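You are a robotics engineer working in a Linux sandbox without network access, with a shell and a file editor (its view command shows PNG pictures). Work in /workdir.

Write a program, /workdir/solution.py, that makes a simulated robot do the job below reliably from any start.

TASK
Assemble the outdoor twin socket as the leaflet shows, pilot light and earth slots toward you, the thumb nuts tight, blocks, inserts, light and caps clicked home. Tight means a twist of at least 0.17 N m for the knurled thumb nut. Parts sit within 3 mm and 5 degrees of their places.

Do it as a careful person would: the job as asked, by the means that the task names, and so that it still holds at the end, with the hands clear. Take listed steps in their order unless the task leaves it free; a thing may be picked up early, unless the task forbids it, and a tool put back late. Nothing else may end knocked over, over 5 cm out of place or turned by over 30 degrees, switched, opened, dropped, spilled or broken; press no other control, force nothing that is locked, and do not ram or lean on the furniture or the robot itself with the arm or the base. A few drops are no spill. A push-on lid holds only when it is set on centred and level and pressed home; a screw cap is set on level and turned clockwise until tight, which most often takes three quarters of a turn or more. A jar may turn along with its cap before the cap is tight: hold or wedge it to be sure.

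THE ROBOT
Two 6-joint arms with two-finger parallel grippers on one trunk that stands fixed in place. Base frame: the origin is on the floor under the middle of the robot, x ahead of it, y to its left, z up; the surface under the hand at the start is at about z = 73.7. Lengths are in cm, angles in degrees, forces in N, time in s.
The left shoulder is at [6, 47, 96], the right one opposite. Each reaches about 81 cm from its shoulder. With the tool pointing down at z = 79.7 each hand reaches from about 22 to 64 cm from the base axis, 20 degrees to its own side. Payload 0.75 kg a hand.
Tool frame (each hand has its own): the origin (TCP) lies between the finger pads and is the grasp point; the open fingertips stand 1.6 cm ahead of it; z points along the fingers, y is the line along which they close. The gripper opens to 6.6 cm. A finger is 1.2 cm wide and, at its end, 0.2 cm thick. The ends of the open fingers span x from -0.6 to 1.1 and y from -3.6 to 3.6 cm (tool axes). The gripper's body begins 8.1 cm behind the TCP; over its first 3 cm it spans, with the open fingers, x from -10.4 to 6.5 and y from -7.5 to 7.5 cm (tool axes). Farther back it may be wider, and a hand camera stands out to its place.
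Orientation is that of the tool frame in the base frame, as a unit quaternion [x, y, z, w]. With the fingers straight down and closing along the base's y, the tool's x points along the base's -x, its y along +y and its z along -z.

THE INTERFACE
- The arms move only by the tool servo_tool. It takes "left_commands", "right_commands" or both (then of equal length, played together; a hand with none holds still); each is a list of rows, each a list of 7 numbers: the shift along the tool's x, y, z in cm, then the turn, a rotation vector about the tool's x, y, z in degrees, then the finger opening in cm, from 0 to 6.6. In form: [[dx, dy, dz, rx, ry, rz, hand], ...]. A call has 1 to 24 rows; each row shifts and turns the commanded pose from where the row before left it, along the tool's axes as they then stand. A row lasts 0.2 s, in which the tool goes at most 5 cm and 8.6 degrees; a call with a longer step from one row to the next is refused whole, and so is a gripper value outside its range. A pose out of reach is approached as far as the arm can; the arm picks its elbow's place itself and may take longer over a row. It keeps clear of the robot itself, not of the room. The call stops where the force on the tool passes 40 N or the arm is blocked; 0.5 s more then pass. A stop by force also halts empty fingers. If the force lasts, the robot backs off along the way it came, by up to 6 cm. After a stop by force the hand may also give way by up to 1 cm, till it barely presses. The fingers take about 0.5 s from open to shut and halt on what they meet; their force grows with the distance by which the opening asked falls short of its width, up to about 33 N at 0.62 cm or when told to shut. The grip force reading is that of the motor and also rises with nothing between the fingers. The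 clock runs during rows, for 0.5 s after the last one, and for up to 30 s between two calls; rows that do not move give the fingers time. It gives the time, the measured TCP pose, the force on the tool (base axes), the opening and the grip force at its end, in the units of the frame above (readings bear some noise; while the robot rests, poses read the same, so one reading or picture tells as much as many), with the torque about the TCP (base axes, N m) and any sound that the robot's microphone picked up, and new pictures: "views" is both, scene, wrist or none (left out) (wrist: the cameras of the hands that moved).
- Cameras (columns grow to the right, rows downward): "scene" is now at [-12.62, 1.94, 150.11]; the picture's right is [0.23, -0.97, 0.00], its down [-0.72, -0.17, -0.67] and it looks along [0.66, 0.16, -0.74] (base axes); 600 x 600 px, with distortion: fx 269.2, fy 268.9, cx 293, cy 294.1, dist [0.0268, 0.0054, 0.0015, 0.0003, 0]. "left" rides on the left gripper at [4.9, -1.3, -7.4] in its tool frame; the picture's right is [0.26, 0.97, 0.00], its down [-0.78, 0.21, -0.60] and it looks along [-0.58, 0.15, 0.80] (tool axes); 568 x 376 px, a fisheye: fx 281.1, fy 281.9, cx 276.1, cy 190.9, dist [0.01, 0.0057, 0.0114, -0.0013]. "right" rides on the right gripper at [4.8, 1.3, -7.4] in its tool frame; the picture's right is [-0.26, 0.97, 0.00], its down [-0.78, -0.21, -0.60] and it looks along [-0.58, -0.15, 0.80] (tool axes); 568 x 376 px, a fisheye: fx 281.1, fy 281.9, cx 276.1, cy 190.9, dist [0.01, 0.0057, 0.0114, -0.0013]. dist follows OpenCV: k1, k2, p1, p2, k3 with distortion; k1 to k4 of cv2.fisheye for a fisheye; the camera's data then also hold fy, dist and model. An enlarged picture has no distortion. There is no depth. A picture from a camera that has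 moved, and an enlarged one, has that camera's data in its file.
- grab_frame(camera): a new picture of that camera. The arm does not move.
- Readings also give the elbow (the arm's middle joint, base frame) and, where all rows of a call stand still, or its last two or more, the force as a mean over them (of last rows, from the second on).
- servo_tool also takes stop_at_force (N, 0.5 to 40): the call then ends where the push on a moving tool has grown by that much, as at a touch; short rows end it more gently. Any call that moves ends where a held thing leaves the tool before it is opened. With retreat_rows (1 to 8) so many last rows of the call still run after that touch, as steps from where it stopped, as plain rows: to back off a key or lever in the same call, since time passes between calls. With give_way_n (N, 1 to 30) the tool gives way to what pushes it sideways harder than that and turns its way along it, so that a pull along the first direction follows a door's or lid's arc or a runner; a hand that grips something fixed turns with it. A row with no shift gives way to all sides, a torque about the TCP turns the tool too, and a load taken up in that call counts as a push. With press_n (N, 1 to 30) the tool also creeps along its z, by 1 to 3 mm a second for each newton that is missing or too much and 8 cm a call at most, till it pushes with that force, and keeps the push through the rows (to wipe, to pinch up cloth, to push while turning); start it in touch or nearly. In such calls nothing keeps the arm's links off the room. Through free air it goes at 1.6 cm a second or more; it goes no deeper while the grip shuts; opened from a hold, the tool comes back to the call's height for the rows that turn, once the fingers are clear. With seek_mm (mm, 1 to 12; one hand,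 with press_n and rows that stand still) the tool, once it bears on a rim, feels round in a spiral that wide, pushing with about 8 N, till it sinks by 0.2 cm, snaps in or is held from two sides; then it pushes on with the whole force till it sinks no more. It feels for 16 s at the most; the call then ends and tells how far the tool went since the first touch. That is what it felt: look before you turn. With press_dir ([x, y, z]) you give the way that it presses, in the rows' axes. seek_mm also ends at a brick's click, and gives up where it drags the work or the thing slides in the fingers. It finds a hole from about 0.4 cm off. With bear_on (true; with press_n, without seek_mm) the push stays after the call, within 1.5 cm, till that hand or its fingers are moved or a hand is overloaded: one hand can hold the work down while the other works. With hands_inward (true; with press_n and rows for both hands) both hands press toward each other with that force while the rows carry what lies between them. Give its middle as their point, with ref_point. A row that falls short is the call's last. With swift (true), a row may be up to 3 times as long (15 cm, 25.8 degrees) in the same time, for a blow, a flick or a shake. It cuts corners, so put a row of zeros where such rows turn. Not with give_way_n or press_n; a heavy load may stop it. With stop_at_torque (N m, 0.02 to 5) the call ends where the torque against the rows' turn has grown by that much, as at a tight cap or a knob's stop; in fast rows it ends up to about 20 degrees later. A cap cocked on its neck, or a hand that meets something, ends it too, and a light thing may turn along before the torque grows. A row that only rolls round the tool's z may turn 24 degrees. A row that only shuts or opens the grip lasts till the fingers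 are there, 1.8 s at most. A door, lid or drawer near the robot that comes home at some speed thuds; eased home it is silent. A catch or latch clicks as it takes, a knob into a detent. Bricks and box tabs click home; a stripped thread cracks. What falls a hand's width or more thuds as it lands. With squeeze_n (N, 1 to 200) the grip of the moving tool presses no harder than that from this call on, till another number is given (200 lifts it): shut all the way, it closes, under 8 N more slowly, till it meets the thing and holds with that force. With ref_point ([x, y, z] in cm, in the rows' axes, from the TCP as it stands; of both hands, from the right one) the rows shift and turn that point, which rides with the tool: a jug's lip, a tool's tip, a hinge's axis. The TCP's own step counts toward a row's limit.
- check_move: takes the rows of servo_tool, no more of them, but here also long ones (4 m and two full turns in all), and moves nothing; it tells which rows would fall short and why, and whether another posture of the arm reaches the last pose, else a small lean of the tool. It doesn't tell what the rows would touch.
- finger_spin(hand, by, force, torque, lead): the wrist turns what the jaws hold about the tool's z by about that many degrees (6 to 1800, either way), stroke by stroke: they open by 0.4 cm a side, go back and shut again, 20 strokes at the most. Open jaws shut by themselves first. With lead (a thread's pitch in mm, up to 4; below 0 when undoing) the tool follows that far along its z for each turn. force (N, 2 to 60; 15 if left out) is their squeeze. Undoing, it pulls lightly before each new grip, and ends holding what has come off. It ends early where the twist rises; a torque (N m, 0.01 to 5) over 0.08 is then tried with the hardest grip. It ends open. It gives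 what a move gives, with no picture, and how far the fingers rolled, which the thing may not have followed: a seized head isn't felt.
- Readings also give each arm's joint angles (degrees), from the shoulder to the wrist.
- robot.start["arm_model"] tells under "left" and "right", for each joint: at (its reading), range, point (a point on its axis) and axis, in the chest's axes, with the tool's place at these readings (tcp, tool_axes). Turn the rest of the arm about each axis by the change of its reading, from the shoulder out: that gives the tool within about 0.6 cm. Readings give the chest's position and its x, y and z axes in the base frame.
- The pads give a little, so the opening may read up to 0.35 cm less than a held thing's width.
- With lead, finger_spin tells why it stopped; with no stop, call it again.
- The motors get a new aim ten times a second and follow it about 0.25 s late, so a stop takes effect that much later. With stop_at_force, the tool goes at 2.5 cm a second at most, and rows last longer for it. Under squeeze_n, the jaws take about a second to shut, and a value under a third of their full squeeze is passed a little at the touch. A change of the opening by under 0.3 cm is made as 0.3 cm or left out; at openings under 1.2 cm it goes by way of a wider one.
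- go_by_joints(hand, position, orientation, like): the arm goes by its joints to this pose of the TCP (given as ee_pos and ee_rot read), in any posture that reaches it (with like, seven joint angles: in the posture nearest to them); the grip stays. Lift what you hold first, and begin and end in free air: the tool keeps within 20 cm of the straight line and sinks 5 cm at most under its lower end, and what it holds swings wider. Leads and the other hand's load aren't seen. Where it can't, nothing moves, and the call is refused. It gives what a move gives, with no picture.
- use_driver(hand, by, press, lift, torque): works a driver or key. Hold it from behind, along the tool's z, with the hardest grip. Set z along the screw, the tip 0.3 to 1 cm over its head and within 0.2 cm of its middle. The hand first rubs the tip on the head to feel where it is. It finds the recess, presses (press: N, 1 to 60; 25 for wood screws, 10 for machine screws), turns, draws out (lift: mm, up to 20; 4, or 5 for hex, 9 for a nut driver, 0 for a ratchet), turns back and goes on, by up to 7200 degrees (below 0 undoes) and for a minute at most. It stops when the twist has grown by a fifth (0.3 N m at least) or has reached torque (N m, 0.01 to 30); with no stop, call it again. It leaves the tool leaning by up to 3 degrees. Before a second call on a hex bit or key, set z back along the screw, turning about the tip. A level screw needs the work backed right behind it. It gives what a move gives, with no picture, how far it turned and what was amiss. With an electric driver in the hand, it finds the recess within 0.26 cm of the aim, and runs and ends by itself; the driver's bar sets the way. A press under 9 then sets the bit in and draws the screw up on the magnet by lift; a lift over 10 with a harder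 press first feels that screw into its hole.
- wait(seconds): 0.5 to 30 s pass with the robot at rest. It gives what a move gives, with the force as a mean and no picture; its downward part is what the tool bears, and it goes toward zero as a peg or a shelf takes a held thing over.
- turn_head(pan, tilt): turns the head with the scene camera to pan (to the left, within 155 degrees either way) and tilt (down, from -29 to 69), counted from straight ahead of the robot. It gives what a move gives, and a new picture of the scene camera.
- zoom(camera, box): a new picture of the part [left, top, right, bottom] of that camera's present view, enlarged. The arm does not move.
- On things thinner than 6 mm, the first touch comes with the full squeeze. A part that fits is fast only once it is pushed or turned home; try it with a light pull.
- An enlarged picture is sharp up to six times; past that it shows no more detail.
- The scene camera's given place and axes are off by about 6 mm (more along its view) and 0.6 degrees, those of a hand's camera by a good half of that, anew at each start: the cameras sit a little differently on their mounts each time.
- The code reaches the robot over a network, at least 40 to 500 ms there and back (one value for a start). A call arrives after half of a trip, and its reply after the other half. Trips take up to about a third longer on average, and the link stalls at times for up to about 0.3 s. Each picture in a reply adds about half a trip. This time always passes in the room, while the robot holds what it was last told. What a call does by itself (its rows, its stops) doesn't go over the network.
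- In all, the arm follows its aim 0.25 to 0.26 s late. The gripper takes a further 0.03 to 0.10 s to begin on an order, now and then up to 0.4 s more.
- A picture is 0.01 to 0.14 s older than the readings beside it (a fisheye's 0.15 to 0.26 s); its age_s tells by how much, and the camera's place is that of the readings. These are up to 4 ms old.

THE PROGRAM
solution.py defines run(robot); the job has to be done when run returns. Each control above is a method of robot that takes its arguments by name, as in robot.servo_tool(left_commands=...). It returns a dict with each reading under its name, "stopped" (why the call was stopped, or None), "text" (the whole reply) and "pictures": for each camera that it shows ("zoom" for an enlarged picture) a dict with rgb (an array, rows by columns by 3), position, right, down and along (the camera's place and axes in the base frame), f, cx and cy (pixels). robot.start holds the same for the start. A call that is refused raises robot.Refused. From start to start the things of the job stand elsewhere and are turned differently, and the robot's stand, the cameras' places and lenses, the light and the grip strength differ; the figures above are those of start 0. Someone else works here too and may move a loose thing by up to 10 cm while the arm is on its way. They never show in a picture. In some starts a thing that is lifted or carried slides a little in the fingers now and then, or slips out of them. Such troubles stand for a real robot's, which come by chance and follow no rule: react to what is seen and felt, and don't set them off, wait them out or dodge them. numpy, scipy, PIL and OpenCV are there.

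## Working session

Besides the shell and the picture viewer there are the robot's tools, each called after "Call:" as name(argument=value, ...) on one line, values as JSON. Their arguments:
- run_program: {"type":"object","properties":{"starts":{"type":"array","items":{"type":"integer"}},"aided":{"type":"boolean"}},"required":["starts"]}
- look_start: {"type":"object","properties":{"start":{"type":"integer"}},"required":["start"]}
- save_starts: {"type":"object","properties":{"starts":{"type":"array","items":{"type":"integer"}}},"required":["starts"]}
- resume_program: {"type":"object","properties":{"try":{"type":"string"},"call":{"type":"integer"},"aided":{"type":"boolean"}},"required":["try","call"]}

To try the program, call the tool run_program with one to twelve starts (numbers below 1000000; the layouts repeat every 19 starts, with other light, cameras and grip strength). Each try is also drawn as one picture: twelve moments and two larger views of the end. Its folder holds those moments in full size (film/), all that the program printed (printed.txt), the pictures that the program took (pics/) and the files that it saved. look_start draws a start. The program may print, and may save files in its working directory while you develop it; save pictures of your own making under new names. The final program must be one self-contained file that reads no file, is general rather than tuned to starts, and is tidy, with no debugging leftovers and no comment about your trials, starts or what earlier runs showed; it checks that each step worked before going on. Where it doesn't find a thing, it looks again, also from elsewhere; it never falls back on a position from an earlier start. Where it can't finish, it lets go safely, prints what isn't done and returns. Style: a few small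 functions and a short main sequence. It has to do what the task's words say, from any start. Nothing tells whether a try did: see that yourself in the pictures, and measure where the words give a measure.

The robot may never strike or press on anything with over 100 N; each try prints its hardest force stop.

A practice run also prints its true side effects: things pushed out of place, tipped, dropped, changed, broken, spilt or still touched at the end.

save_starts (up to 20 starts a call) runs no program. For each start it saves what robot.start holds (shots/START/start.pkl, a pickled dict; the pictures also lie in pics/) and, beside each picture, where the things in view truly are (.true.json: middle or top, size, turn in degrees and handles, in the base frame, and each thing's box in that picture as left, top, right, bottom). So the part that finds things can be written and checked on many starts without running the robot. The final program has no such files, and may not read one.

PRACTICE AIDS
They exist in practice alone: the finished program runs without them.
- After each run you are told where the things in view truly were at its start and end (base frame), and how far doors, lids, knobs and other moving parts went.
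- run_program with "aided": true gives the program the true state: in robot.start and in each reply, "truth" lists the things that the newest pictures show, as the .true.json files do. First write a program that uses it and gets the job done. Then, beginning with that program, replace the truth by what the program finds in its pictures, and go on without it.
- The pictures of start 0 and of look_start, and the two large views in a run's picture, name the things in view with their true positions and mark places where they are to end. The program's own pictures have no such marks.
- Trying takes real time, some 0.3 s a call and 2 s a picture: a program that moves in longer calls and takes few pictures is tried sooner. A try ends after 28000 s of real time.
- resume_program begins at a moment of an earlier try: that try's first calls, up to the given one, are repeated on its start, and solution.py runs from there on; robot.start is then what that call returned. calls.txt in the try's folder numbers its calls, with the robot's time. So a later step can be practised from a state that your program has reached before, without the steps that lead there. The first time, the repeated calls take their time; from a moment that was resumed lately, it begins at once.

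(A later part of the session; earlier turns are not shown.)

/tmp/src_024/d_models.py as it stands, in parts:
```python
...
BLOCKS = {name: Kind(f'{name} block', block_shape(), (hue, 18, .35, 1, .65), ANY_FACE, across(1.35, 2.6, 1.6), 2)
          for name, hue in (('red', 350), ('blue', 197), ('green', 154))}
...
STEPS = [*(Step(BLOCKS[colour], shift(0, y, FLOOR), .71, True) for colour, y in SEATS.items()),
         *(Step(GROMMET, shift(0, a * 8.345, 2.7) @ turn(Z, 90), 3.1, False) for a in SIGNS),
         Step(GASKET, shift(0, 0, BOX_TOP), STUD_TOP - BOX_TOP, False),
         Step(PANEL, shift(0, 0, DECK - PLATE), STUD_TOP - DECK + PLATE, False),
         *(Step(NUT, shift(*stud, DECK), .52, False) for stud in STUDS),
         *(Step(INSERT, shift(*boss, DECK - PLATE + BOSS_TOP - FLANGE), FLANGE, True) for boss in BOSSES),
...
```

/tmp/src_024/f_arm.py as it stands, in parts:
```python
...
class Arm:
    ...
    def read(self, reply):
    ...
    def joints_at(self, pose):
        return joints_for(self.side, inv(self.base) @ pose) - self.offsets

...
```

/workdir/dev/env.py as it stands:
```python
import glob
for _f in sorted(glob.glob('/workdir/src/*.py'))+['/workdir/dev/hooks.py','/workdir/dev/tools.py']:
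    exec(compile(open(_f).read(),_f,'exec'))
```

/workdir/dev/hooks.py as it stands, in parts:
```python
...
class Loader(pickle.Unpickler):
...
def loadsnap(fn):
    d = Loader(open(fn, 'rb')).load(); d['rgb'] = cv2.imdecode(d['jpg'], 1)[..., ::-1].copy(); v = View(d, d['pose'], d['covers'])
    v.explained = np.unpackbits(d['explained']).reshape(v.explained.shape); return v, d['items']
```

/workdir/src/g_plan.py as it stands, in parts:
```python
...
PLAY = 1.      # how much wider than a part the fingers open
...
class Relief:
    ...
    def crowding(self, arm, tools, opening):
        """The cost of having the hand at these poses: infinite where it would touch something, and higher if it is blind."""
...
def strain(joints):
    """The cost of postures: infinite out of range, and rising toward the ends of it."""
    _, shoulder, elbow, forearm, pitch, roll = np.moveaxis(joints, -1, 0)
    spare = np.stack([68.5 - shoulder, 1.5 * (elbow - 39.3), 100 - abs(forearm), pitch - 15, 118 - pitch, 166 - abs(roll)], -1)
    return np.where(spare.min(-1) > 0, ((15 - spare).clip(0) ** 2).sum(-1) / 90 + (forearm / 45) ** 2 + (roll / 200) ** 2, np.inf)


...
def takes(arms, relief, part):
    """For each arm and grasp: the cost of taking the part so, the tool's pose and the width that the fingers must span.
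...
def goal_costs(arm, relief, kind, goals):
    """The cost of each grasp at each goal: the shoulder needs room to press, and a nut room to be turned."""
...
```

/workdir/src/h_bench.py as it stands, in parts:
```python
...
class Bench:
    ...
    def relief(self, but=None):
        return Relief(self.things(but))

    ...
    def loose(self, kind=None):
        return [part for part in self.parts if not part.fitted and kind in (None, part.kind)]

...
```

```bash
cd /workdir; cat > /tmp/t.py <<'E'
exec(open('/workdir/dev/env.py').read())
b=Loader(open('runs/025_start105/state/207.pkl','rb')).load()[0]
p=b.loose(BLOCKS['green'])[0]; v,it=loadsnap('runs/025_start105/snaps/059_examine.pkl'); p.pose=it[0][1]
r=b.relief(p); k=p.kind; goals=STEPS[2].goal@k.twins
print('take',takes(b.arms,r,p)[0].min(1))
for a in b.arms:
    c=goal_costs(a,r,k,goals); tools=goals[:,None]@k.grasps; q=a.joints_at(tools); s=strain(q)
    print(a.side,c.min(), a.offsets)
    for w in (2.6,1.6):
      for g,i in zip(*np.nonzero((k.widths==w)&(tools[...,2,2]<-.45)&(q[...,1]<76)&(q[...,2]>25))):
        if g==0: print('  ',w,'dir',tools[g,i,:3,2],'x',tools[g,i,:3,0].round(1),q[g,i].round(1),s[g,i].round(1),r.crowding(a,tools[g,i][None],w+PLAY),r.crowding(a,tools[g,i][None],w+.5))
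st=pickle.load(open('shots/0/start.pkl','rb'))
for j in st['arm_model']['left']['joints'] if 'joints' in st['arm_model']['left'] else [st['arm_model']['left']]: print(j)
E
python /tmp/t.py; cat src/b_kin.py
```

```text
take [  inf 0.262]
left inf [ 0.171 -0.019 -0.163 -0.648  0.378  1.079]
   2.6 dir [ 0.891  0.    -0.454] x [-0.5  0.  -0.9] [ -59.3   67.    55.9   82.1   47.8 -112.1] 5.7 [inf] [inf]
   2.6 dir [ 0.891  0.    -0.454] x [ 0.5 -0.   0.9] [-59.6  67.4  56.2  82.6  47.9  66.9] 5.6 [inf] [inf]
   2.6 dir [ 0.866  0.    -0.5  ] x [-0.5  0.  -0.9] [ -58.9   66.2   55.3   77.2   46.8 -107.5] 5.0 [inf] [inf]
   2.6 dir [ 0.866  0.    -0.5  ] x [ 0.5 -0.   0.9] [-59.1  66.6  55.7  77.8  46.8  71.3] 5.0 [inf] [inf]
   2.6 dir [ 0.839  0.    -0.545] x [-0.5  0.  -0.8] [ -58.4   65.7   54.3   72.    46.  -102.7] 4.5 [inf] [inf]
   2.6 dir [ 0.839  0.    -0.545] x [ 0.5 -0.   0.8] [-58.7  66.   54.9  72.7  46.   76.1] 4.5 [inf] [inf]
   2.6 dir [ 0.809  0.    -0.588] x [-0.6  0.  -0.8] [-57.8  65.4  53.   66.5  45.7 -97.5] 4.0 [inf] [inf]
   2.6 dir [ 0.809  0.    -0.588] x [ 0.6 -0.   0.8] [-58.2  65.5  53.8  67.3  45.6  81.1] 4.0 [inf] [inf]
   2.6 dir [ 0.777  0.    -0.629] x [-0.6  0.  -0.8] [-57.3  65.2  51.4  60.9  45.9 -92.1] 3.6 [inf] [inf]
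   2.6 dir [ 0.777  0.    -0.629] x [ 0.6 -0.   0.8] [-57.6  65.2  52.4  61.8  45.6  86.4] 3.6 [inf] [inf]
   2.6 dir [ 0.743  0.    -0.669] x [-0.7  0.  -0.7] [-56.7  65.3  49.5  55.3  46.5 -86.7] 3.2 [inf] [inf]
   2.6 dir [ 0.743  0.    -0.669] x [ 0.7 -0.   0.7] [-57.   65.2  50.7  56.1  46.2  91.8] 3.3 [inf] [inf]
   2.6 dir [ 0.707  0.    -0.707] x [-0.7  0.  -0.7] [-56.1  65.6  47.1  49.7  47.7 -81.3] 3.1 [inf] [inf]
   2.6 dir [ 0.707  0.    -0.707] x [ 0.7 -0.   0.7] [-56.4  65.4  48.5  50.5  47.2  97.2] 3.1 [inf] [inf]
   2.6 dir [ 0.669  0.    -0.743] x [-0.7  0.  -0.7] [-55.4  66.2  44.2  44.2  49.5 -76.1] 3.6 [inf] [inf]
   2.6 dir [ 0.669  0.    -0.743] x [ 0.7 -0.   0.7] [-55.8  65.8  45.9  45.1  48.8 102.4] 3.2 [inf] [inf]
   2.6 dir [ 0.629  0.    -0.777] x [-0.8  0.  -0.6] [-54.8  67.2  40.8  39.1  51.9 -71. ] 4.8 [inf] [inf]
   2.6 dir [ 0.629  0.    -0.777] x [ 0.8 -0.   0.6] [-55.1  66.6  42.8  39.9  51.  107.4] 4.0 [inf] [inf]
   2.6 dir [ 0.588  0.    -0.809] x [-0.8  0.  -0.6] [-54.1  68.6  36.5  34.2  54.9 -66.3] inf [inf] [inf]
   2.6 dir [ 0.588  0.    -0.809] x [ 0.8 -0.   0.6] [-54.5  67.7  39.   35.   53.8 112.2] inf [inf] [inf]
   2.6 dir [ 0.545  0.    -0.839] x [-0.8  0.  -0.5] [-53.4  70.5  31.3  29.7  58.7 -61.9] inf [inf] [inf]
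   2.6 dir [ 0.545  0.    -0.839] x [ 0.8 -0.   0.5] [-53.8  69.4  34.2  30.4  57.3 116.7] inf [inf] [inf]
   2.6 dir [ 0.5    0.    -0.866] x [-0.9  0.  -0.5] [-52.7  70.   31.3  26.4  60.4 -59.4] inf [inf] [inf]
   2.6 dir [ 0.5    0.    -0.866] x [ 0.9 -0.   0.5] [-53.1  70.3  31.3  26.6  60.3 120.1] inf [inf] [inf]
   2.6 dir [ 0.454  0.    -0.891] x [-0.9  0.  -0.5] [-52.   69.5  31.3  23.2  62.2 -57.1] inf [inf] [inf]
   2.6 dir [ 0.454  0.    -0.891] x [ 0.9 -0.   0.5] [-52.4  69.7  31.3  23.4  62.1 122.4] inf [inf] [inf]
   2.6 dir [ 0.407  0.    -0.914] x [-0.9  0.  -0.4] [-51.3  69.   31.3  20.2  64.1 -54.9] inf [inf] [inf]
   2.6 dir [ 0.407  0.    -0.914] x [ 0.9 -0.   0.4] [-51.7  69.3  31.3  20.3  64.  124.6] inf [inf] [inf]
   2.6 dir [ 0.358  0.    -0.934] x [-0.9  0.  -0.4] [-50.6  68.6  31.3  17.3  66.1 -53. ] inf [inf] [inf]
   2.6 dir [ 0.358  0.    -0.934] x [ 0.9 -0.   0.4] [-51.   68.8  31.3  17.4  66.  126.5] inf [inf] [inf]
   2.6 dir [ 0.309  0.    -0.951] x [-1.   0.  -0.3] [-49.8  68.3  31.3  14.6  68.1 -51.2] inf [inf] [inf]
   2.6 dir [ 0.309  0.    -0.951] x [ 1.  -0.   0.3] [-50.2  68.5  31.3  14.7  68.  128.4] inf [inf] [inf]
   2.6 dir [ 0.259  0.    -0.966] x [-1.   0.  -0.3] [-49.1  68.   31.3  12.   70.2 -49.5] inf [inf] [inf]
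   2.6 dir [ 0.259  0.    -0.966] x [ 1.  -0.   0.3] [-49.5  68.2  31.3  12.1  70.1 130. ] inf [inf] [inf]
   2.6 dir [ 0.208  0.    -0.978] x [-1.   0.  -0.2] [-48.4  67.8  31.3   9.5  72.3 -48. ] inf [inf] [3.3]
   2.6 dir [ 0.208  0.    -0.978] x [ 1.  -0.   0.2] [-48.8  67.9  31.3   9.6  72.2 131.5] inf [inf] [inf]
   2.6 dir [ 0.156  0.    -0.988] x [-1.   0.  -0.2] [-47.8  67.7  31.3   7.2  74.4 -46.7] inf [inf] [3.3]
   2.6 dir [ 0.156  0.    -0.988] x [ 1.  -0.   0.2] [-48.1  67.8  31.3   7.2  74.4 132.9] inf [inf] [inf]
   2.6 dir [ 0.105  0.    -0.995] x [-1.   0.  -0.1] [-47.1  67.6  31.3   4.9  76.6 -45.5] inf [inf] [3.3]
   2.6 dir [ 0.105  0.    -0.995] x [ 1.  -0.   0.1] [-47.5  67.6  31.3   5.   76.5 134.2] inf [inf] [3.3]
   2.6 dir [ 0.052  0.    -0.999] x [-1.   0.  -0.1] [-46.4  67.5  31.3   2.8  78.7 -44.3] inf [inf] [3.3]
   2.6 dir [ 0.052  0.    -0.999] x [ 1.  -0.   0.1] [-46.8  67.5  31.3   2.8  78.7 135.3] inf [inf] [3.3]
   2.6 dir [ 0.  0. -1.] x [-1.  0. -0.] [-45.8  67.5  31.3   0.7  80.9 -43.3] inf [inf] [3.3]
   2.6 dir [-0.  0. -1.] x [ 1. -0. -0.] [-46.1  67.5  31.3   0.7  80.9 136.3] inf [inf] [3.3]
   2.6 dir [-0.052  0.    -0.999] x [-1.   0.   0.1] [-45.1  67.6  31.3  -1.3  83.1 -42.4] inf [inf] [3.3]
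   2.6 dir [-0.052  0.    -0.999] x [ 1.  -0.  -0.1] [-45.5  67.5  31.3  -1.3  83.1 137.2] inf [inf] [3.3]
   2.6 dir [-0.105  0.    -0.995] x [-1.   0.   0.1] [-44.5  67.7  31.3  -3.3  85.3 -41.6] inf [inf] [3.3]
   2.6 dir [-0.105  0.    -0.995] x [ 1.  -0.  -0.1] [-44.9  67.6  31.3  -3.3  85.3 138. ] inf [inf] [3.3]
   2.6 dir [-0.156  0.    -0.988] x [-1.   0.   0.2] [-43.9  67.8  31.3  -5.1  87.5 -40.9] inf [inf] [3.3]
   2.6 dir [-0.156  0.    -0.988] x [ 1.  -0.  -0.2] [-44.3  67.7  31.3  -5.2  87.6 138.7] inf [inf] [3.3]
   2.6 dir [-0.208  0.    -0.978] x [-1.   0.   0.2] [-43.3  68.   31.3  -7.   89.7 -40.3] inf [inf] [inf]
   2.6 dir [-0.208  0.    -0.978] x [ 1.  -0.  -0.2] [-43.7  67.9  31.3  -7.   89.8 139.4] inf [inf] [3.3]
   2.6 dir [-0.259  0.    -0.966] x [-1.   0.   0.3] [-42.8  68.3  31.3  -8.8  91.9 -39.8] inf [inf] [inf]
   2.6 dir [-0.259  0.    -0.966] x [ 1.  -0.  -0.3] [-43.1  68.1  31.3  -8.8  92.  139.9] inf [inf] [inf]
   2.6 dir [-0.309  0.    -0.951] x [-1.   0.   0.3] [-42.2  68.5  31.3 -10.5  94.  -39.3] inf [inf] [inf]
   2.6 dir [-0.309  0.    -0.951] x [ 1.  -0.  -0.3] [-42.6  68.4  31.3 -10.6  94.1 140.4] inf [inf] [inf]
   2.6 dir [-0.358  0.    -0.934] x [-0.9  0.   0.4] [-41.7  68.8  31.3 -12.2  96.2 -38.9] inf [inf] [inf]
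   2.6 dir [-0.358  0.    -0.934] x [ 0.9 -0.  -0.4] [-42.   68.7  31.3 -12.3  96.3 140.8] inf [inf] [inf]
   2.6 dir [-0.407  0.    -0.914] x [-0.9  0.   0.4] [-41.2  69.2  31.3 -13.9  98.4 -38.6] inf [inf] [inf]
   2.6 dir [-0.407  0.    -0.914] x [ 0.9 -0.  -0.4] [-41.5  69.   31.3 -14.   98.5 141.1] inf [inf] [inf]
   2.6 dir [-0.454  0.    -0.891] x [-0.9  0.   0.5] [-40.8  69.6  31.3 -15.6 100.5 -38.4] inf [inf] [inf]
   2.6 dir [-0.454  0.    -0.891] x [ 0.9 -0.  -0.5] [-41.   69.4  31.3 -15.7 100.6 141.3] inf [inf] [inf]
   2.6 dir [-0.5    0.    -0.866] x [-0.9  0.   0.5] [-40.3  70.   31.3 -17.2 102.6 -38.2] inf [inf] [inf]
   2.6 dir [-0.5    0.    -0.866] x [ 0.9 -0.  -0.5] [-40.6  69.7  31.3 -17.3 102.8 141.5] inf [inf] [inf]
   2.6 dir [-0.545  0.    -0.839] x [-0.8  0.   0.5] [-39.9  70.4  31.3 -18.9 104.7 -38.1] inf [inf] [inf]
   2.6 dir [-0.545  0.    -0.839] x [ 0.8 -0.  -0.5] [-40.1  70.2  31.3 -19.  104.9 141.6] inf [inf] [inf]
   2.6 dir [-0.588  0.    -0.809] x [-0.8  0.   0.6] [-39.5  70.9  31.3 -20.5 106.8 -38.1] inf [inf] [inf]
   2.6 dir [-0.588  0.    -0.809] x [ 0.8 -0.  -0.6] [-39.7  70.6  31.3 -20.7 107.  141.6] inf [inf] [inf]
   2.6 dir [-0.629  0.    -0.777] x [-0.8  0.   0.6] [-39.1  71.4  31.3 -22.2 108.9 -38.1] inf [inf] [inf]
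   2.6 dir [-0.629  0.    -0.777] x [ 0.8 -0.  -0.6] [-39.3  71.1  31.3 -22.3 109.1 141.6] inf [inf] [inf]
   2.6 dir [-0.669  0.    -0.743] x [-0.7  0.   0.7] [-38.8  71.9  31.3 -23.8 111.  -38.2] inf [inf] [inf]
   2.6 dir [-0.669  0.    -0.743] x [ 0.7 -0.  -0.7] [-39.   71.6  31.3 -24.  111.1 141.5] inf [inf] [inf]
   2.6 dir [-0.707  0.    -0.707] x [-0.7  0.   0.7] [-38.4  72.5  31.3 -25.5 113.  -38.4] inf [inf] [inf]
   2.6 dir [-0.707  0.    -0.707] x [ 0.7 -0.  -0.7] [-38.6  72.2  31.3 -25.7 113.2 141.3] inf [inf] [inf]
   2.6 dir [-0.743  0.    -0.669] x [-0.7  0.   0.7] [-38.1  73.   31.3 -27.2 115.  -38.7] inf [inf] [inf]
   2.6 dir [-0.743  0.    -0.669] x [ 0.7 -0.  -0.7] [-38.3  72.7  31.3 -27.4 115.2 141. ] inf [inf] [inf]
   2.6 dir [-0.777  0.    -0.629] x [-0.6  0.   0.8] [-37.8  73.6  31.3 -28.9 117.  -39. ] inf [inf] [inf]
   2.6 dir [-0.777  0.    -0.629] x [ 0.6 -0.  -0.8] [-38.   73.3  31.3 -29.1 117.2 140.7] inf [inf] [inf]
   2.6 dir [-0.809  0.    -0.588] x [-0.6  0.   0.8] [-37.6  74.2  31.3 -30.7 119.  -39.4] inf [inf] [inf]
   2.6 dir [-0.809  0.    -0.588] x [ 0.6 -0.  -0.8] [-37.7  73.9  31.3 -30.9 119.2 140.3] inf [inf] [inf]
   2.6 dir [-0.839  0.    -0.545] x [-0.5  0.   0.8] [-37.3  74.8  31.3 -32.4 120.9 -39.9] inf [inf] [inf]
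   2.6 dir [-0.839  0.    -0.545] x [ 0.5 -0.  -0.8] [-37.5  74.5  31.3 -32.7 121.1 139.8] inf [inf] [inf]
   2.6 dir [-0.866  0.    -0.5  ] x [-0.5  0.   0.9] [-37.1  75.5  31.3 -34.3 122.8 -40.4] inf [inf] [inf]
   2.6 dir [-0.866  0.    -0.5  ] x [ 0.5 -0.  -0.9] [-37.3  75.1  31.3 -34.5 123.  139.2] inf [inf] [inf]
   2.6 dir [-0.891  0.    -0.454] x [ 0.5 -0.  -0.9] [-37.   75.8  31.3 -36.4 124.9 138.5] inf [inf] [inf]
   1.6 dir [ 0.     0.891 -0.454] x [-0.  -0.5 -0.9] [ -55.8   75.9   31.3   41.1  122.4 -137. ] inf [inf] [inf]
   1.6 dir [ 0.     0.866 -0.5  ] x [-0.  -0.5 -0.9] [ -55.6   75.2   31.3   39.1  120.6 -137.6] inf [inf] [inf]
   1.6 dir [ 0.     0.866 -0.5  ] x [0.  0.5 0.9] [-55.7  75.6  31.3  38.8 120.4  42. ] inf [inf] [inf]
   1.6 dir [ 0.     0.839 -0.545] x [-0.  -0.5 -0.8] [ -55.3   74.6   31.3   37.1  118.8 -138.1] inf [inf] [inf]
   1.6 dir [ 0.     0.839 -0.545] x [0.  0.5 0.8] [-55.5  74.9  31.3  36.9 118.6  41.5] inf [inf] [inf]
   1.6 dir [ 0.     0.809 -0.588] x [-0.  -0.6 -0.8] [ -55.    73.9   31.3   35.2  116.9 -138.6] inf [inf] [inf]
   1.6 dir [ 0.     0.809 -0.588] x [0.  0.6 0.8] [-55.2  74.3  31.3  35.  116.7  41.1] inf [inf] [inf]
   1.6 dir [ 0.     0.777 -0.629] x [-0.  -0.6 -0.8] [ -54.7   73.3   31.3   33.3  115.  -138.9] inf [inf] [inf]
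   1.6 dir [ 0.     0.777 -0.629] x [0.  0.6 0.8] [-54.9  73.7  31.3  33.1 114.8  40.7] inf [inf] [inf]
   1.6 dir [ 0.     0.743 -0.669] x [-0.  -0.7 -0.7] [ -54.4   72.8   31.3   31.4  113.1 -139.2] inf [inf] [inf]
   1.6 dir [ 0.     0.743 -0.669] x [0.  0.7 0.7] [-54.6  73.1  31.3  31.2 112.9  40.4] inf [inf] [inf]
   1.6 dir [ 0.     0.707 -0.707] x [-0.  -0.7 -0.7] [ -54.    72.2   31.3   29.6  111.2 -139.4] inf [inf] [inf]
   1.6 dir [ 0.     0.707 -0.707] x [0.  0.7 0.7] [-54.2  72.5  31.3  29.4 111.   40.2] inf [inf] [inf]
   1.6 dir [ 0.     0.669 -0.743] x [-0.  -0.7 -0.7] [ -53.7   71.7   31.3   27.8  109.3 -139.5] inf [inf] [inf]
   1.6 dir [ 0.     0.669 -0.743] x [0.  0.7 0.7] [-53.9  72.   31.3  27.6 109.1  40.1] inf [inf] [inf]
   1.6 dir [ 0.     0.629 -0.777] x [-0.  -0.8 -0.6] [ -53.2   71.1   31.3   26.   107.3 -139.6] inf [inf] [inf]
   1.6 dir [ 0.     0.629 -0.777] x [0.  0.8 0.6] [-53.5  71.4  31.3  25.8 107.1  40.1] inf [inf] [inf]
   1.6 dir [ 0.     0.588 -0.809] x [-0.  -0.8 -0.6] [ -52.8   70.7   31.3   24.1  105.3 -139.6] inf [inf] [inf]
   1.6 dir [ 0.     0.588 -0.809] x [0.  0.8 0.6] [-53.1  70.9  31.3  24.  105.2  40.1] inf [inf] [inf]
   1.6 dir [ 0.     0.545 -0.839] x [-0.  -0.8 -0.5] [ -52.4   70.2   31.3   22.3  103.3 -139.5] inf [inf] [inf]
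   1.6 dir [ 0.     0.545 -0.839] x [0.  0.8 0.5] [-52.6  70.4  31.3  22.2 103.2  40.2] inf [inf] [inf]
   1.6 dir [ 0.     0.5   -0.866] x [-0.  -0.9 -0.5] [ -51.9   69.8   31.3   20.5  101.3 -139.3] inf [inf] [inf]
   1.6 dir [ 0.     0.5   -0.866] x [0.  0.9 0.5] [-52.1  70.   31.3  20.4 101.2  40.3] inf [inf] [inf]
   1.6 dir [ 0.     0.454 -0.891] x [-0.  -0.9 -0.5] [ -51.4   69.4   31.3   18.7   99.3 -139.1] inf [inf] [inf]
   1.6 dir [ 0.     0.454 -0.891] x [0.  0.9 0.5] [-51.6  69.6  31.3  18.6  99.2  40.6] inf [inf] [inf]
   1.6 dir [ 0.     0.407 -0.914] x [-0.  -0.9 -0.4] [ -50.8   69.    31.3   16.8   97.3 -138.8] inf [inf] [inf]
   1.6 dir [ 0.     0.407 -0.914] x [0.  0.9 0.4] [-51.1  69.2  31.3  16.7  97.2  40.9] inf [inf] [inf]
   1.6 dir [ 0.     0.358 -0.934] x [-0.  -0.9 -0.4] [ -50.3   68.7   31.3   15.    95.2 -138.4] inf [inf] [inf]
   1.6 dir [ 0.     0.358 -0.934] x [0.  0.9 0.4] [-50.6  68.8  31.3  14.9  95.1  41.3] inf [inf] [inf]
   1.6 dir [ 0.     0.309 -0.951] x [-0.  -1.  -0.3] [ -49.7   68.4   31.3   13.1   93.2 -137.9] inf [inf] [inf]
   1.6 dir [ 0.     0.309 -0.951] x [0.  1.  0.3] [-50.   68.5  31.3  13.   93.1  41.7] inf [inf] [inf]
   1.6 dir [ 0.     0.259 -0.966] x [-0.  -1.  -0.3] [ -49.1   68.1   31.3   11.1   91.1 -137.4] inf [inf] [inf]
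   1.6 dir [ 0.     0.259 -0.966] x [0.  1.  0.3] [-49.4  68.3  31.3  11.1  91.1  42.3] inf [inf] [inf]
   1.6 dir [ 0.     0.208 -0.978] x [-0.  -1.  -0.2] [ -48.4   67.9   31.3    9.2   89.1 -136.7] inf [inf] [inf]
   1.6 dir [ 0.     0.208 -0.978] x [0.  1.  0.2] [-48.8  68.   31.3   9.1  89.   42.9] inf [inf] [inf]
   1.6 dir [ 0.     0.156 -0.988] x [-0.  -1.  -0.2] [ -47.8   67.7   31.3    7.1   87.  -136. ] inf [3.3] [3.3]
   1.6 dir [ 0.     0.156 -0.988] x [0.  1.  0.2] [-48.2  67.8  31.3   7.1  87.   43.6] inf [inf] [3.3]
   1.6 dir [ 0.     0.105 -0.995] x [-0.  -1.  -0.1] [ -47.1   67.6   31.3    5.    85.  -135.2] inf [0.8] [0.8]
   1.6 dir [ 0.     0.105 -0.995] x [0.  1.  0.1] [-47.5  67.7  31.3   5.   85.   44.4] inf [inf] [3.3]
   1.6 dir [ 0.     0.052 -0.999] x [-0.  -1.  -0.1] [ -46.4   67.5   31.3    2.9   82.9 -134.3] inf [0.8] [0.8]
   1.6 dir [ 0.     0.052 -0.999] x [0.  1.  0.1] [-46.8  67.6  31.3   2.9  82.9  45.3] inf [3.3] [3.3]
   1.6 dir [ 0.  0. -1.] x [-0. -1. -0.] [ -45.7   67.5   31.3    0.7   80.9 -133.3] inf [0.] [0.]
   1.6 dir [-0. -0. -1.] x [ 0.  1. -0.] [-46.1  67.5  31.3   0.7  80.9  46.3] inf [3.3] [0.8]
   1.6 dir [-0.    -0.052 -0.999] x [-0.  -1.   0.1] [ -45.    67.5   31.3   -1.6   78.9 -132.2] inf [0.] [0.]
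   1.6 dir [-0.    -0.052 -0.999] x [ 0.   1.  -0.1] [-45.4  67.5  31.3  -1.6  78.9  47.4] inf [0.8] [0.8]
   1.6 dir [-0.    -0.105 -0.995] x [-0.  -1.   0.1] [ -44.3   67.6   31.3   -4.    76.9 -131. ] inf [0.] [0.]
   1.6 dir [-0.    -0.105 -0.995] x [ 0.   1.  -0.1] [-44.7  67.6  31.3  -3.9  77.   48.6] inf [0.8] [0.8]
   1.6 dir [-0.    -0.156 -0.988] x [-0.  -1.   0.2] [ -43.6   67.8   31.3   -6.4   75.  -129.7] inf [0.] [0.]
   1.6 dir [-0.    -0.156 -0.988] x [ 0.   1.  -0.2] [-44.   67.7  31.3  -6.4  75.   49.9] inf [0.] [0.]
   1.6 dir [-0.    -0.208 -0.978] x [-0.  -1.   0.2] [ -42.8   67.9   31.3   -9.    73.1 -128.2] inf [0.] [0.]
   1.6 dir [-0.    -0.208 -0.978] x [ 0.   1.  -0.2] [-43.2  67.8  31.3  -8.9  73.1  51.3] inf [0.] [0.]
   1.6 dir [-0.    -0.259 -0.966] x [-0.  -1.   0.3] [ -42.    68.2   31.3  -11.6   71.2 -126.6] inf [0.] [0.]
   1.6 dir [-0.    -0.259 -0.966] x [ 0.   1.  -0.3] [-42.5  68.   31.3 -11.6  71.2  52.9] inf [0.] [0.]
   1.6 dir [-0.    -0.309 -0.951] x [-0.  -1.   0.3] [ -41.3   68.5   31.3  -14.4   69.4 -124.9] inf [0.] [0.]
< truncated lines 142-225 >
...08  0.    -0.978] x [ 1.  -0.  -0.2] [  41.4   68.1   31.1    8.    90.3 -139.2] inf [inf] [3.3]
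   2.6 dir [-0.259  0.    -0.966] x [-1.   0.   0.3] [40.3 68.4 31.1  9.9 92.3 39.8] inf [inf] [inf]
   2.6 dir [-0.259  0.    -0.966] x [ 1.  -0.  -0.3] [  40.7   68.3   31.1   10.    92.4 -139.9] inf [inf] [inf]
   2.6 dir [-0.309  0.    -0.951] x [-1.   0.   0.3] [39.7 68.7 31.1 11.9 94.3 39.2] inf [inf] [inf]
   2.6 dir [-0.309  0.    -0.951] x [ 1.  -0.  -0.3] [  40.1   68.5   31.1   11.9   94.4 -140.4] inf [inf] [inf]
   2.6 dir [-0.358  0.    -0.934] x [-0.9  0.   0.4] [39.1 69.  31.1 13.8 96.3 38.7] inf [inf] [inf]
   2.6 dir [-0.358  0.    -0.934] x [ 0.9 -0.  -0.4] [  39.5   68.8   31.1   13.9   96.4 -140.9] inf [inf] [inf]
   2.6 dir [-0.407  0.    -0.914] x [-0.9  0.   0.4] [38.6 69.4 31.1 15.6 98.3 38.3] inf [inf] [inf]
   2.6 dir [-0.407  0.    -0.914] x [ 0.9 -0.  -0.4] [  38.9   69.2   31.1   15.7   98.4 -141.3] inf [inf] [inf]
   2.6 dir [-0.454  0.    -0.891] x [-0.9  0.   0.5] [ 38.   69.8  31.1  17.5 100.3  38. ] inf [inf] [inf]
   2.6 dir [-0.454  0.    -0.891] x [ 0.9 -0.  -0.5] [  38.3   69.5   31.1   17.6  100.4 -141.7] inf [inf] [inf]
   2.6 dir [-0.5    0.    -0.866] x [-0.9  0.   0.5] [ 37.5  70.2  31.1  19.3 102.3  37.7] inf [inf] [inf]
   2.6 dir [-0.5    0.    -0.866] x [ 0.9 -0.  -0.5] [  37.8   70.    31.1   19.4  102.4 -141.9] inf [inf] [inf]
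   2.6 dir [-0.545  0.    -0.839] x [-0.8  0.   0.5] [ 37.   70.7  31.1  21.1 104.3  37.5] inf [inf] [inf]
   2.6 dir [-0.545  0.    -0.839] x [ 0.8 -0.  -0.5] [  37.3   70.4   31.1   21.3  104.4 -142.1] inf [inf] [inf]
   2.6 dir [-0.588  0.    -0.809] x [-0.8  0.   0.6] [ 36.6  71.1  31.1  22.9 106.2  37.4] inf [inf] [inf]
   2.6 dir [-0.588  0.    -0.809] x [ 0.8 -0.  -0.6] [  36.8   70.9   31.1   23.1  106.4 -142.2] inf [inf] [inf]
   2.6 dir [-0.629  0.    -0.777] x [-0.8  0.   0.6] [ 36.1  71.7  31.1  24.8 108.2  37.4] inf [inf] [inf]
   2.6 dir [-0.629  0.    -0.777] x [ 0.8 -0.  -0.6] [  36.4   71.4   31.1   24.9  108.4 -142.3] inf [inf] [inf]
   2.6 dir [-0.669  0.    -0.743] x [-0.7  0.   0.7] [ 35.7  72.2  31.1  26.6 110.1  37.4] inf [inf] [inf]
   2.6 dir [-0.669  0.    -0.743] x [ 0.7 -0.  -0.7] [  35.9   71.9   31.1   26.7  110.3 -142.3] inf [inf] [inf]
   2.6 dir [-0.707  0.    -0.707] x [-0.7  0.   0.7] [ 35.3  72.8  31.1  28.4 112.   37.5] inf [inf] [inf]
   2.6 dir [-0.707  0.    -0.707] x [ 0.7 -0.  -0.7] [  35.5   72.4   31.1   28.6  112.2 -142.2] inf [inf] [inf]
   2.6 dir [-0.743  0.    -0.669] x [-0.7  0.   0.7] [ 35.   73.4  31.1  30.2 113.9  37.7] inf [inf] [inf]
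   2.6 dir [-0.743  0.    -0.669] x [ 0.7 -0.  -0.7] [  35.2   73.    31.1   30.4  114.1 -142. ] inf [inf] [inf]
   2.6 dir [-0.777  0.    -0.629] x [-0.6  0.   0.8] [ 34.6  74.   31.1  32.1 115.8  37.9] inf [inf] [inf]
   2.6 dir [-0.777  0.    -0.629] x [ 0.6 -0.  -0.8] [  34.8   73.6   31.1   32.3  116.  -141.7] inf [inf] [inf]
   2.6 dir [-0.809  0.    -0.588] x [-0.6  0.   0.8] [ 34.3  74.6  31.1  33.9 117.7  38.2] inf [inf] [inf]
   2.6 dir [-0.809  0.    -0.588] x [ 0.6 -0.  -0.8] [  34.5   74.2   31.1   34.1  117.9 -141.4] inf [inf] [inf]
   2.6 dir [-0.839  0.    -0.545] x [-0.5  0.   0.8] [ 34.1  75.2  31.1  35.8 119.5  38.6] inf [inf] [inf]
   2.6 dir [-0.839  0.    -0.545] x [ 0.5 -0.  -0.8] [  34.2   74.9   31.1   36.1  119.7 -141. ] inf [inf] [inf]
   2.6 dir [-0.866  0.    -0.5  ] x [-0.5  0.   0.9] [ 33.8  75.9  31.1  37.8 121.3  39.1] inf [inf] [inf]
   2.6 dir [-0.866  0.    -0.5  ] x [ 0.5 -0.  -0.9] [  34.    75.5   31.1   38.   121.5 -140.5] inf [inf] [inf]
   1.6 dir [ 0.     0.891 -0.454] x [-0.  -0.5 -0.9] [  30.2   62.9   65.1   85.7   48.2 -122. ] 5.0 [inf] [inf]
   1.6 dir [ 0.     0.891 -0.454] x [0.  0.5 0.9] [30.  63.4 65.3 86.2 48.4 56.9] 4.8 [inf] [inf]
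   1.6 dir [ 0.     0.866 -0.5  ] x [-0.  -0.5 -0.9] [  30.7   62.    64.6   80.9   46.7 -117.6] 4.4 [inf] [inf]
   1.6 dir [ 0.     0.866 -0.5  ] x [0.  0.5 0.9] [30.4 62.5 64.9 81.5 46.8 61.3] 4.3 [inf] [inf]
   1.6 dir [ 0.     0.839 -0.545] x [-0.  -0.5 -0.8] [  31.2   61.4   63.8   75.8   45.5 -112.6] 3.8 [inf] [inf]
   1.6 dir [ 0.     0.839 -0.545] x [0.  0.5 0.8] [30.9 61.7 64.3 76.5 45.5 66.1] 3.7 [inf] [inf]
   1.6 dir [ 0.     0.809 -0.588] x [-0.  -0.6 -0.8] [  31.8   60.9   62.8   70.3   44.7 -107.4] 3.3 [inf] [inf]
   1.6 dir [ 0.     0.809 -0.588] x [0.  0.6 0.8] [31.4 61.1 63.4 71.1 44.6 71.3] 3.3 [inf] [inf]
   1.6 dir [ 0.     0.777 -0.629] x [-0.  -0.6 -0.8] [  32.3   60.5   61.5   64.5   44.3 -101.8] 2.9 [inf] [inf]
   1.6 dir [ 0.     0.777 -0.629] x [0.  0.6 0.8] [32.  60.7 62.3 65.4 44.2 76.8] 2.8 [inf] [inf]
   1.6 dir [ 0.     0.743 -0.669] x [-0.  -0.7 -0.7] [ 33.   60.4  59.9  58.6  44.4 -96. ] 2.5 [inf] [inf]
   1.6 dir [ 0.     0.743 -0.669] x [0.  0.7 0.7] [32.6 60.4 60.8 59.5 44.1 82.5] 2.5 [inf] [inf]
   1.6 dir [ 0.     0.707 -0.707] x [-0.  -0.7 -0.7] [ 33.6  60.4  58.   52.6  45.  -90.2] 2.1 [inf] [inf]
   1.6 dir [ 0.     0.707 -0.707] x [0.  0.7 0.7] [33.2 60.4 59.1 53.5 44.6 88.3] 2.1 [inf] [inf]
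   1.6 dir [ 0.     0.669 -0.743] x [-0.  -0.7 -0.7] [ 34.3  60.7  55.8  46.8  46.1 -84.6] 1.8 [inf] [inf]
   1.6 dir [ 0.     0.669 -0.743] x [0.  0.7 0.7] [33.9 60.5 57.1 47.7 45.6 93.9] 1.9 [inf] [inf]
   1.6 dir [ 0.     0.629 -0.777] x [-0.  -0.8 -0.6] [ 34.9  61.2  53.3  41.2  47.8 -79.1] 1.6 [inf] [inf]
   1.6 dir [ 0.     0.629 -0.777] x [0.  0.8 0.6] [34.6 60.8 54.8 42.1 47.2 99.4] 1.7 [inf] [inf]
   1.6 dir [ 0.     0.588 -0.809] x [-0.  -0.8 -0.6] [ 35.6  61.9  50.3  35.9  50.  -74. ] 1.6 [inf] [inf]
   1.6 dir [ 0.     0.588 -0.809] x [0.  0.8 0.6] [ 35.2  61.4  52.1  36.7  49.2 104.6] 1.6 [inf] [inf]
   1.6 dir [ 0.     0.545 -0.839] x [-0.  -0.8 -0.5] [ 36.4  63.   46.9  31.1  52.8 -69.3] 1.7 [inf] [inf]
   1.6 dir [ 0.     0.545 -0.839] x [0.  0.8 0.5] [ 35.9  62.3  48.9  31.8  51.8 109.4] 1.7 [inf] [inf]
   1.6 dir [ 0.     0.5   -0.866] x [-0.  -0.9 -0.5] [ 37.1  64.4  42.8  26.6  56.1 -65. ] 2.8 [inf] [inf]
   1.6 dir [ 0.     0.5   -0.866] x [0.  0.9 0.5] [ 36.7  63.5  45.2  27.2  55.  113.8] 2.2 [inf] [inf]
   1.6 dir [ 0.     0.454 -0.891] x [-0.  -0.9 -0.5] [ 37.8  66.3  37.9  22.5  60.1 -61. ] inf [inf] [inf]
   1.6 dir [ 0.     0.454 -0.891] x [0.  0.9 0.5] [ 37.4  65.1  40.8  23.   58.7 117.7] 3.9 [inf] [inf]
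   1.6 dir [ 0.     0.407 -0.914] x [-0.  -0.9 -0.4] [ 38.5  69.   31.5  18.8  65.  -57.4] inf [inf] [inf]
   1.6 dir [ 0.     0.407 -0.914] x [0.  0.9 0.4] [ 38.1  67.3  35.4  19.2  63.1 121.3] inf [inf] [inf]
   1.6 dir [ 0.     0.358 -0.934] x [-0.  -0.9 -0.4] [ 39.3  68.8  31.1  15.9  67.2 -55.4] inf [inf] [inf]
   1.6 dir [ 0.     0.358 -0.934] x [0.  0.9 0.4] [ 38.9  69.   31.1  16.   67.1 124.1] inf [inf] [inf]
   1.6 dir [ 0.     0.309 -0.951] x [-0.  -1.  -0.3] [ 40.   68.5  31.1  13.2  69.3 -53.6] inf [inf] [inf]
   1.6 dir [ 0.     0.309 -0.951] x [0.  1.  0.3] [ 39.6  68.6  31.1  13.3  69.2 126. ] inf [inf] [inf]
   1.6 dir [ 0.     0.259 -0.966] x [-0.  -1.  -0.3] [ 40.7  68.2  31.1  10.6  71.4 -51.9] inf [inf] [inf]
   1.6 dir [ 0.     0.259 -0.966] x [0.  1.  0.3] [ 40.3  68.3  31.1  10.7  71.3 127.6] inf [inf] [inf]
   1.6 dir [ 0.     0.208 -0.978] x [-0.  -1.  -0.2] [ 41.4  68.   31.1   8.2  73.5 -50.4] inf [inf] [inf]
   1.6 dir [ 0.     0.208 -0.978] x [0.  1.  0.2] [ 41.   68.1  31.1   8.2  73.5 129.1] inf [inf] [inf]
   1.6 dir [ 0.     0.156 -0.988] x [-0.  -1.  -0.2] [ 42.1  67.8  31.1   5.8  75.7 -49.1] inf [3.3] [3.3]
   1.6 dir [ 0.     0.156 -0.988] x [0.  1.  0.2] [ 41.7  67.9  31.1   5.9  75.6 130.5] inf [inf] [3.3]
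   1.6 dir [ 0.     0.105 -0.995] x [-0.  -1.  -0.1] [ 42.8  67.7  31.1   3.6  77.9 -47.8] inf [0.8] [0.8]
   1.6 dir [ 0.     0.105 -0.995] x [0.  1.  0.1] [ 42.4  67.8  31.1   3.6  77.9 131.8] inf [inf] [3.3]
   1.6 dir [ 0.     0.052 -0.999] x [-0.  -1.  -0.1] [ 43.5  67.7  31.1   1.5  80.1 -46.7] inf [0.8] [0.8]
   1.6 dir [ 0.     0.052 -0.999] x [0.  1.  0.1] [ 43.1  67.7  31.1   1.5  80.1 132.9] inf [3.3] [3.3]
   1.6 dir [ 0.  0. -1.] x [-0. -1. -0.] [ 44.1  67.7  31.1  -0.6  82.3 -45.7] inf [0.] [0.]
   1.6 dir [-0. -0. -1.] x [ 0.  1. -0.] [ 43.8  67.7  31.1  -0.6  82.3 133.9] inf [3.3] [0.8]
   1.6 dir [-0.    -0.052 -0.999] x [-0.  -1.   0.1] [ 44.8  67.7  31.1  -2.6  84.5 -44.8] inf [0.] [0.]
   1.6 dir [-0.    -0.052 -0.999] x [ 0.   1.  -0.1] [ 44.4  67.7  31.1  -2.6  84.5 134.8] inf [0.8] [0.8]
   1.6 dir [-0.    -0.105 -0.995] x [-0.  -1.   0.1] [ 45.4  67.8  31.1  -4.5  86.7 -44. ] inf [0.] [0.]
   1.6 dir [-0.    -0.105 -0.995] x [ 0.   1.  -0.1] [ 45.1  67.8  31.1  -4.5  86.8 135.7] inf [0.8] [0.8]
   1.6 dir [-0.    -0.156 -0.988] x [-0.  -1.   0.2] [ 46.   68.   31.1  -6.3  88.9 -43.3] inf [0.] [0.]
   1.6 dir [-0.    -0.156 -0.988] x [ 0.   1.  -0.2] [ 45.7  67.9  31.1  -6.4  89.  136.4] inf [0.] [0.]
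   1.6 dir [-0.    -0.208 -0.978] x [-0.  -1.   0.2] [ 46.6  68.2  31.1  -8.1  91.1 -42.7] inf [0.] [0.]
   1.6 dir [-0.    -0.208 -0.978] x [ 0.   1.  -0.2] [ 46.3  68.1  31.1  -8.2  91.2 137. ] inf [0.] [0.]
   1.6 dir [-0.    -0.259 -0.966] x [-0.  -1.   0.3] [ 47.2  68.4  31.1  -9.9  93.3 -42.1] inf [0.] [0.]
   1.6 dir [-0.    -0.259 -0.966] x [ 0.   1.  -0.3] [ 46.8  68.3  31.1  -9.9  93.4 137.6] inf [0.] [0.]
   1.6 dir [-0.    -0.309 -0.951] x [-0.  -1.   0.3] [ 47.7  68.7  31.1 -11.6  95.5 -41.6] inf [0.] [0.]
   1.6 dir [-0.    -0.309 -0.951] x [ 0.   1.  -0.3] [ 47.4  68.5  31.1 -11.7  95.6 138. ] inf [0.] [0.]
   1.6 dir [-0.    -0.358 -0.934] x [-0.  -0.9  0.4] [ 48.2  69.   31.1 -13.3  97.7 -41.3] inf [0.] [0.]
   1.6 dir [-0.    -0.358 -0.934] x [ 0.   0.9 -0.4] [ 47.9  68.8  31.1 -13.3  97.8 138.4] inf [0.] [0.]
   1.6 dir [-0.    -0.407 -0.914] x [-0.  -0.9  0.4] [ 48.7  69.4  31.1 -14.9  99.9 -40.9] inf [0.8] [0.]
   1.6 dir [-0.    -0.407 -0.914] x [ 0.   0.9 -0.4] [ 48.4  69.2  31.1 -15.  100.  138.7] inf [0.] [0.]
   1.6 dir [-0.    -0.454 -0.891] x [-0.  -0.9  0.5] [ 49.2  69.8  31.1 -16.5 102.  -40.7] inf [0.8] [0.]
   1.6 dir [-0.    -0.454 -0.891] x [ 0.   0.9 -0.5] [ 48.9  69.6  31.1 -16.6 102.2 139. ] inf [0.8] [0.]
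   1.6 dir [-0.    -0.5   -0.866] x [-0.  -0.9  0.5] [ 49.6  70.2  31.1 -18.2 104.2 -40.5] inf [1.8] [1.8]
   1.6 dir [-0.    -0.5   -0.866] x [ 0.   0.9 -0.5] [ 49.4  70.   31.1 -18.3 104.3 139.1] inf [0.8] [0.]
   1.6 dir [-0.    -0.545 -0.839] x [-0.  -0.8  0.5] [ 50.1  70.7  31.1 -19.8 106.3 -40.4] inf [0.8] [0.8]
   1.6 dir [-0.    -0.545 -0.839] x [ 0.   0.8 -0.5] [ 49.8  70.4  31.1 -19.9 106.5 139.3] inf [1.8] [1.]
   1.6 dir [-0.    -0.588 -0.809] x [-0.  -0.8  0.6] [ 50.5  71.1  31.1 -21.4 108.4 -40.4] inf [1.8] [1.8]
   1.6 dir [-0.    -0.588 -0.809] x [ 0.   0.8 -0.6] [ 50.2  70.9  31.1 -21.5 108.6 139.3] inf [1.8] [1.8]
   1.6 dir [-0.    -0.629 -0.777] x [-0.  -0.8  0.6] [ 50.8  71.6  31.1 -23.  110.5 -40.4] inf [1.8] [1.8]
   1.6 dir [-0.    -0.629 -0.777] x [ 0.   0.8 -0.6] [ 50.6  71.4  31.1 -23.1 110.7 139.3] inf [4.8] [4.8]
   1.6 dir [-0.    -0.669 -0.743] x [-0.  -0.7  0.7] [ 51.2  72.2  31.1 -24.6 112.6 -40.5] inf [1.8] [1.8]
   1.6 dir [-0.    -0.669 -0.743] x [ 0.   0.7 -0.7] [ 51.   71.9  31.1 -24.8 112.7 139.1] inf [7.3] [7.3]
   1.6 dir [-0.    -0.707 -0.707] x [-0.  -0.7  0.7] [ 51.5  72.7  31.1 -26.2 114.6 -40.7] inf [4.8] [4.8]
   1.6 dir [-0.    -0.707 -0.707] x [ 0.   0.7 -0.7] [ 51.3  72.4  31.1 -26.4 114.8 139. ] inf [7.3] [7.3]
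   1.6 dir [-0.    -0.743 -0.669] x [-0.  -0.7  0.7] [ 51.8  73.3  31.1 -27.9 116.6 -40.9] inf [inf] [inf]
   1.6 dir [-0.    -0.743 -0.669] x [ 0.   0.7 -0.7] [ 51.7  73.   31.1 -28.1 116.8 138.7] inf [7.3] [7.3]
   1.6 dir [-0.    -0.777 -0.629] x [-0.  -0.6  0.8] [ 52.1  73.9  31.1 -29.6 118.6 -41.3] inf [inf] [inf]
   1.6 dir [-0.    -0.777 -0.629] x [ 0.   0.6 -0.8] [ 52.   73.6  31.1 -29.8 118.8 138.4] inf [inf] [inf]
   1.6 dir [-0.    -0.809 -0.588] x [-0.  -0.6  0.8] [ 52.4  74.5  31.1 -31.3 120.6 -41.7] inf [inf] [inf]
   1.6 dir [-0.    -0.809 -0.588] x [ 0.   0.6 -0.8] [ 52.2  74.2  31.1 -31.5 120.8 138. ] inf [inf] [inf]
   1.6 dir [-0.    -0.839 -0.545] x [-0.  -0.5  0.8] [ 52.6  75.2  31.1 -33.  122.6 -42.1] inf [inf] [inf]
   1.6 dir [-0.    -0.839 -0.545] x [ 0.   0.5 -0.8] [ 52.5  74.8  31.1 -33.3 122.8 137.5] inf [inf] [inf]
   1.6 dir [-0.    -0.866 -0.5  ] x [-0.  -0.5  0.9] [ 52.8  75.8  31.1 -34.8 124.5 -42.7] inf [inf] [inf]
   1.6 dir [-0.    -0.866 -0.5  ] x [ 0.   0.5 -0.9] [ 52.7  75.5  31.1 -35.1 124.7 137. ] inf [inf] [inf]
{'at': [51.34, 14.11, 0.0, 75.23, 0.1, 91.89, 51.14], 'range': [[-175.0, 175.0], [-104.0, 70.0], [0.0, 0.0], [2.0, 178.0], [-175.0, 175.0], [-105.0, 126.0], [-175.0, 175.0]], 'point': [[6.0, 47.0, -4.8], [6.0, 47.0, 0.0], [6.0, 47.0, 0.0], [14.18, 36.78, 27.64], [26.67, 21.16, 27.87], [32.92, 13.35, 27.99], [32.76, 13.52, 17.51]], 'axis': [[0.0, 0.0, -1.0], [0.7809, 0.6247, 0.0], [0.0, 0.0, 0.0], [0.7809, 0.6247, 0.0], [-0.6247, 0.7808, -0.0115], [0.7809, 0.6247, -0.0017], [0.0148, -0.0158, 0.9998]], 'slides': [False, False, False, False, False, False, False], 'tcp': [32.63, 13.67, 8.02], 'tool_axes': [[-0.9999, 0.0027, 0.014], [0.0029, 0.9999, 0.0157], [-0.014, 0.0158, -0.9998]]}


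# ---------------------------------------------------------------- the arms' geometry

SHOULDER = {'left': np.array([6., 47, 96]), 'right': np.array([6., -47, 96])}
UPPER_ARM, FOREARM, HAND, ELBOW_SET = 30.585, 30., 19.97, 11.227
JOINT_AXES = (Z, Y, Y, X, Y, X)
LINKS = (np.eye(4), turn(Y, ELBOW_SET) @ shift(UPPER_ARM * Z) @ turn(Y, -90 - ELBOW_SET), shift(FOREARM * X),
         np.eye(4), np.eye(4), shift(HAND * X) @ turn(Y, 90))


def forward(side, joints):
    """Tool pose at these joint angles, and the tool's twist for a degree of each joint."""
    pose, screws = shift(SHOULDER[side]), []
    for value, axis, link in zip(joints, JOINT_AXES, LINKS):
        screws.append(adjoint(pose)[:, 3:] @ axis)
        pose = pose @ turn(axis, value) @ link
    return pose, adjoint(inv(pose)) @ np.array(screws).T


def joints_for(side, pose):
    """Joint angles (elbow up and never straight, wrist not flipped) for one tool pose or many."""
    wrist = pose[..., :3, 3] - HAND * pose[..., :3, 2] - SHOULDER[side]
    reach = norm(wrist, axis=-1)
    bend = np.arccos(np.clip((reach ** 2 - UPPER_ARM ** 2 - FOREARM ** 2) / (2 * UPPER_ARM * FOREARM), -1, .94))
    lean = np.arccos(wrist[..., 2] / reach) - np.arctan2(FOREARM * np.sin(bend), UPPER_ARM + FOREARM * np.cos(bend))
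    waist, lean, bend = np.degrees([np.arctan2(wrist[..., 1], wrist[..., 0]), lean, bend])
    m = turn(Y, 90 - lean - bend) @ turn(Z, -waist) @ pose @ turn(Y, -90)
    hand = np.degrees([np.arctan2(m[..., 1, 0], -m[..., 2, 0]), np.arccos(m[..., 0, 0].clip(-1, 1)),
                       np.arctan2(m[..., 0, 1], m[..., 0, 2])])
    return np.stack([waist, lean - ELBOW_SET, bend + ELBOW_SET, *hand], -1)/tmp/t.py:2: DeprecationWarning: Pickle, copy, and deepcopy support will be removed from itertools in Python 3.14.
  b=Loader(open('runs/025_start105/state/207.pkl','rb')).load()[0]
```

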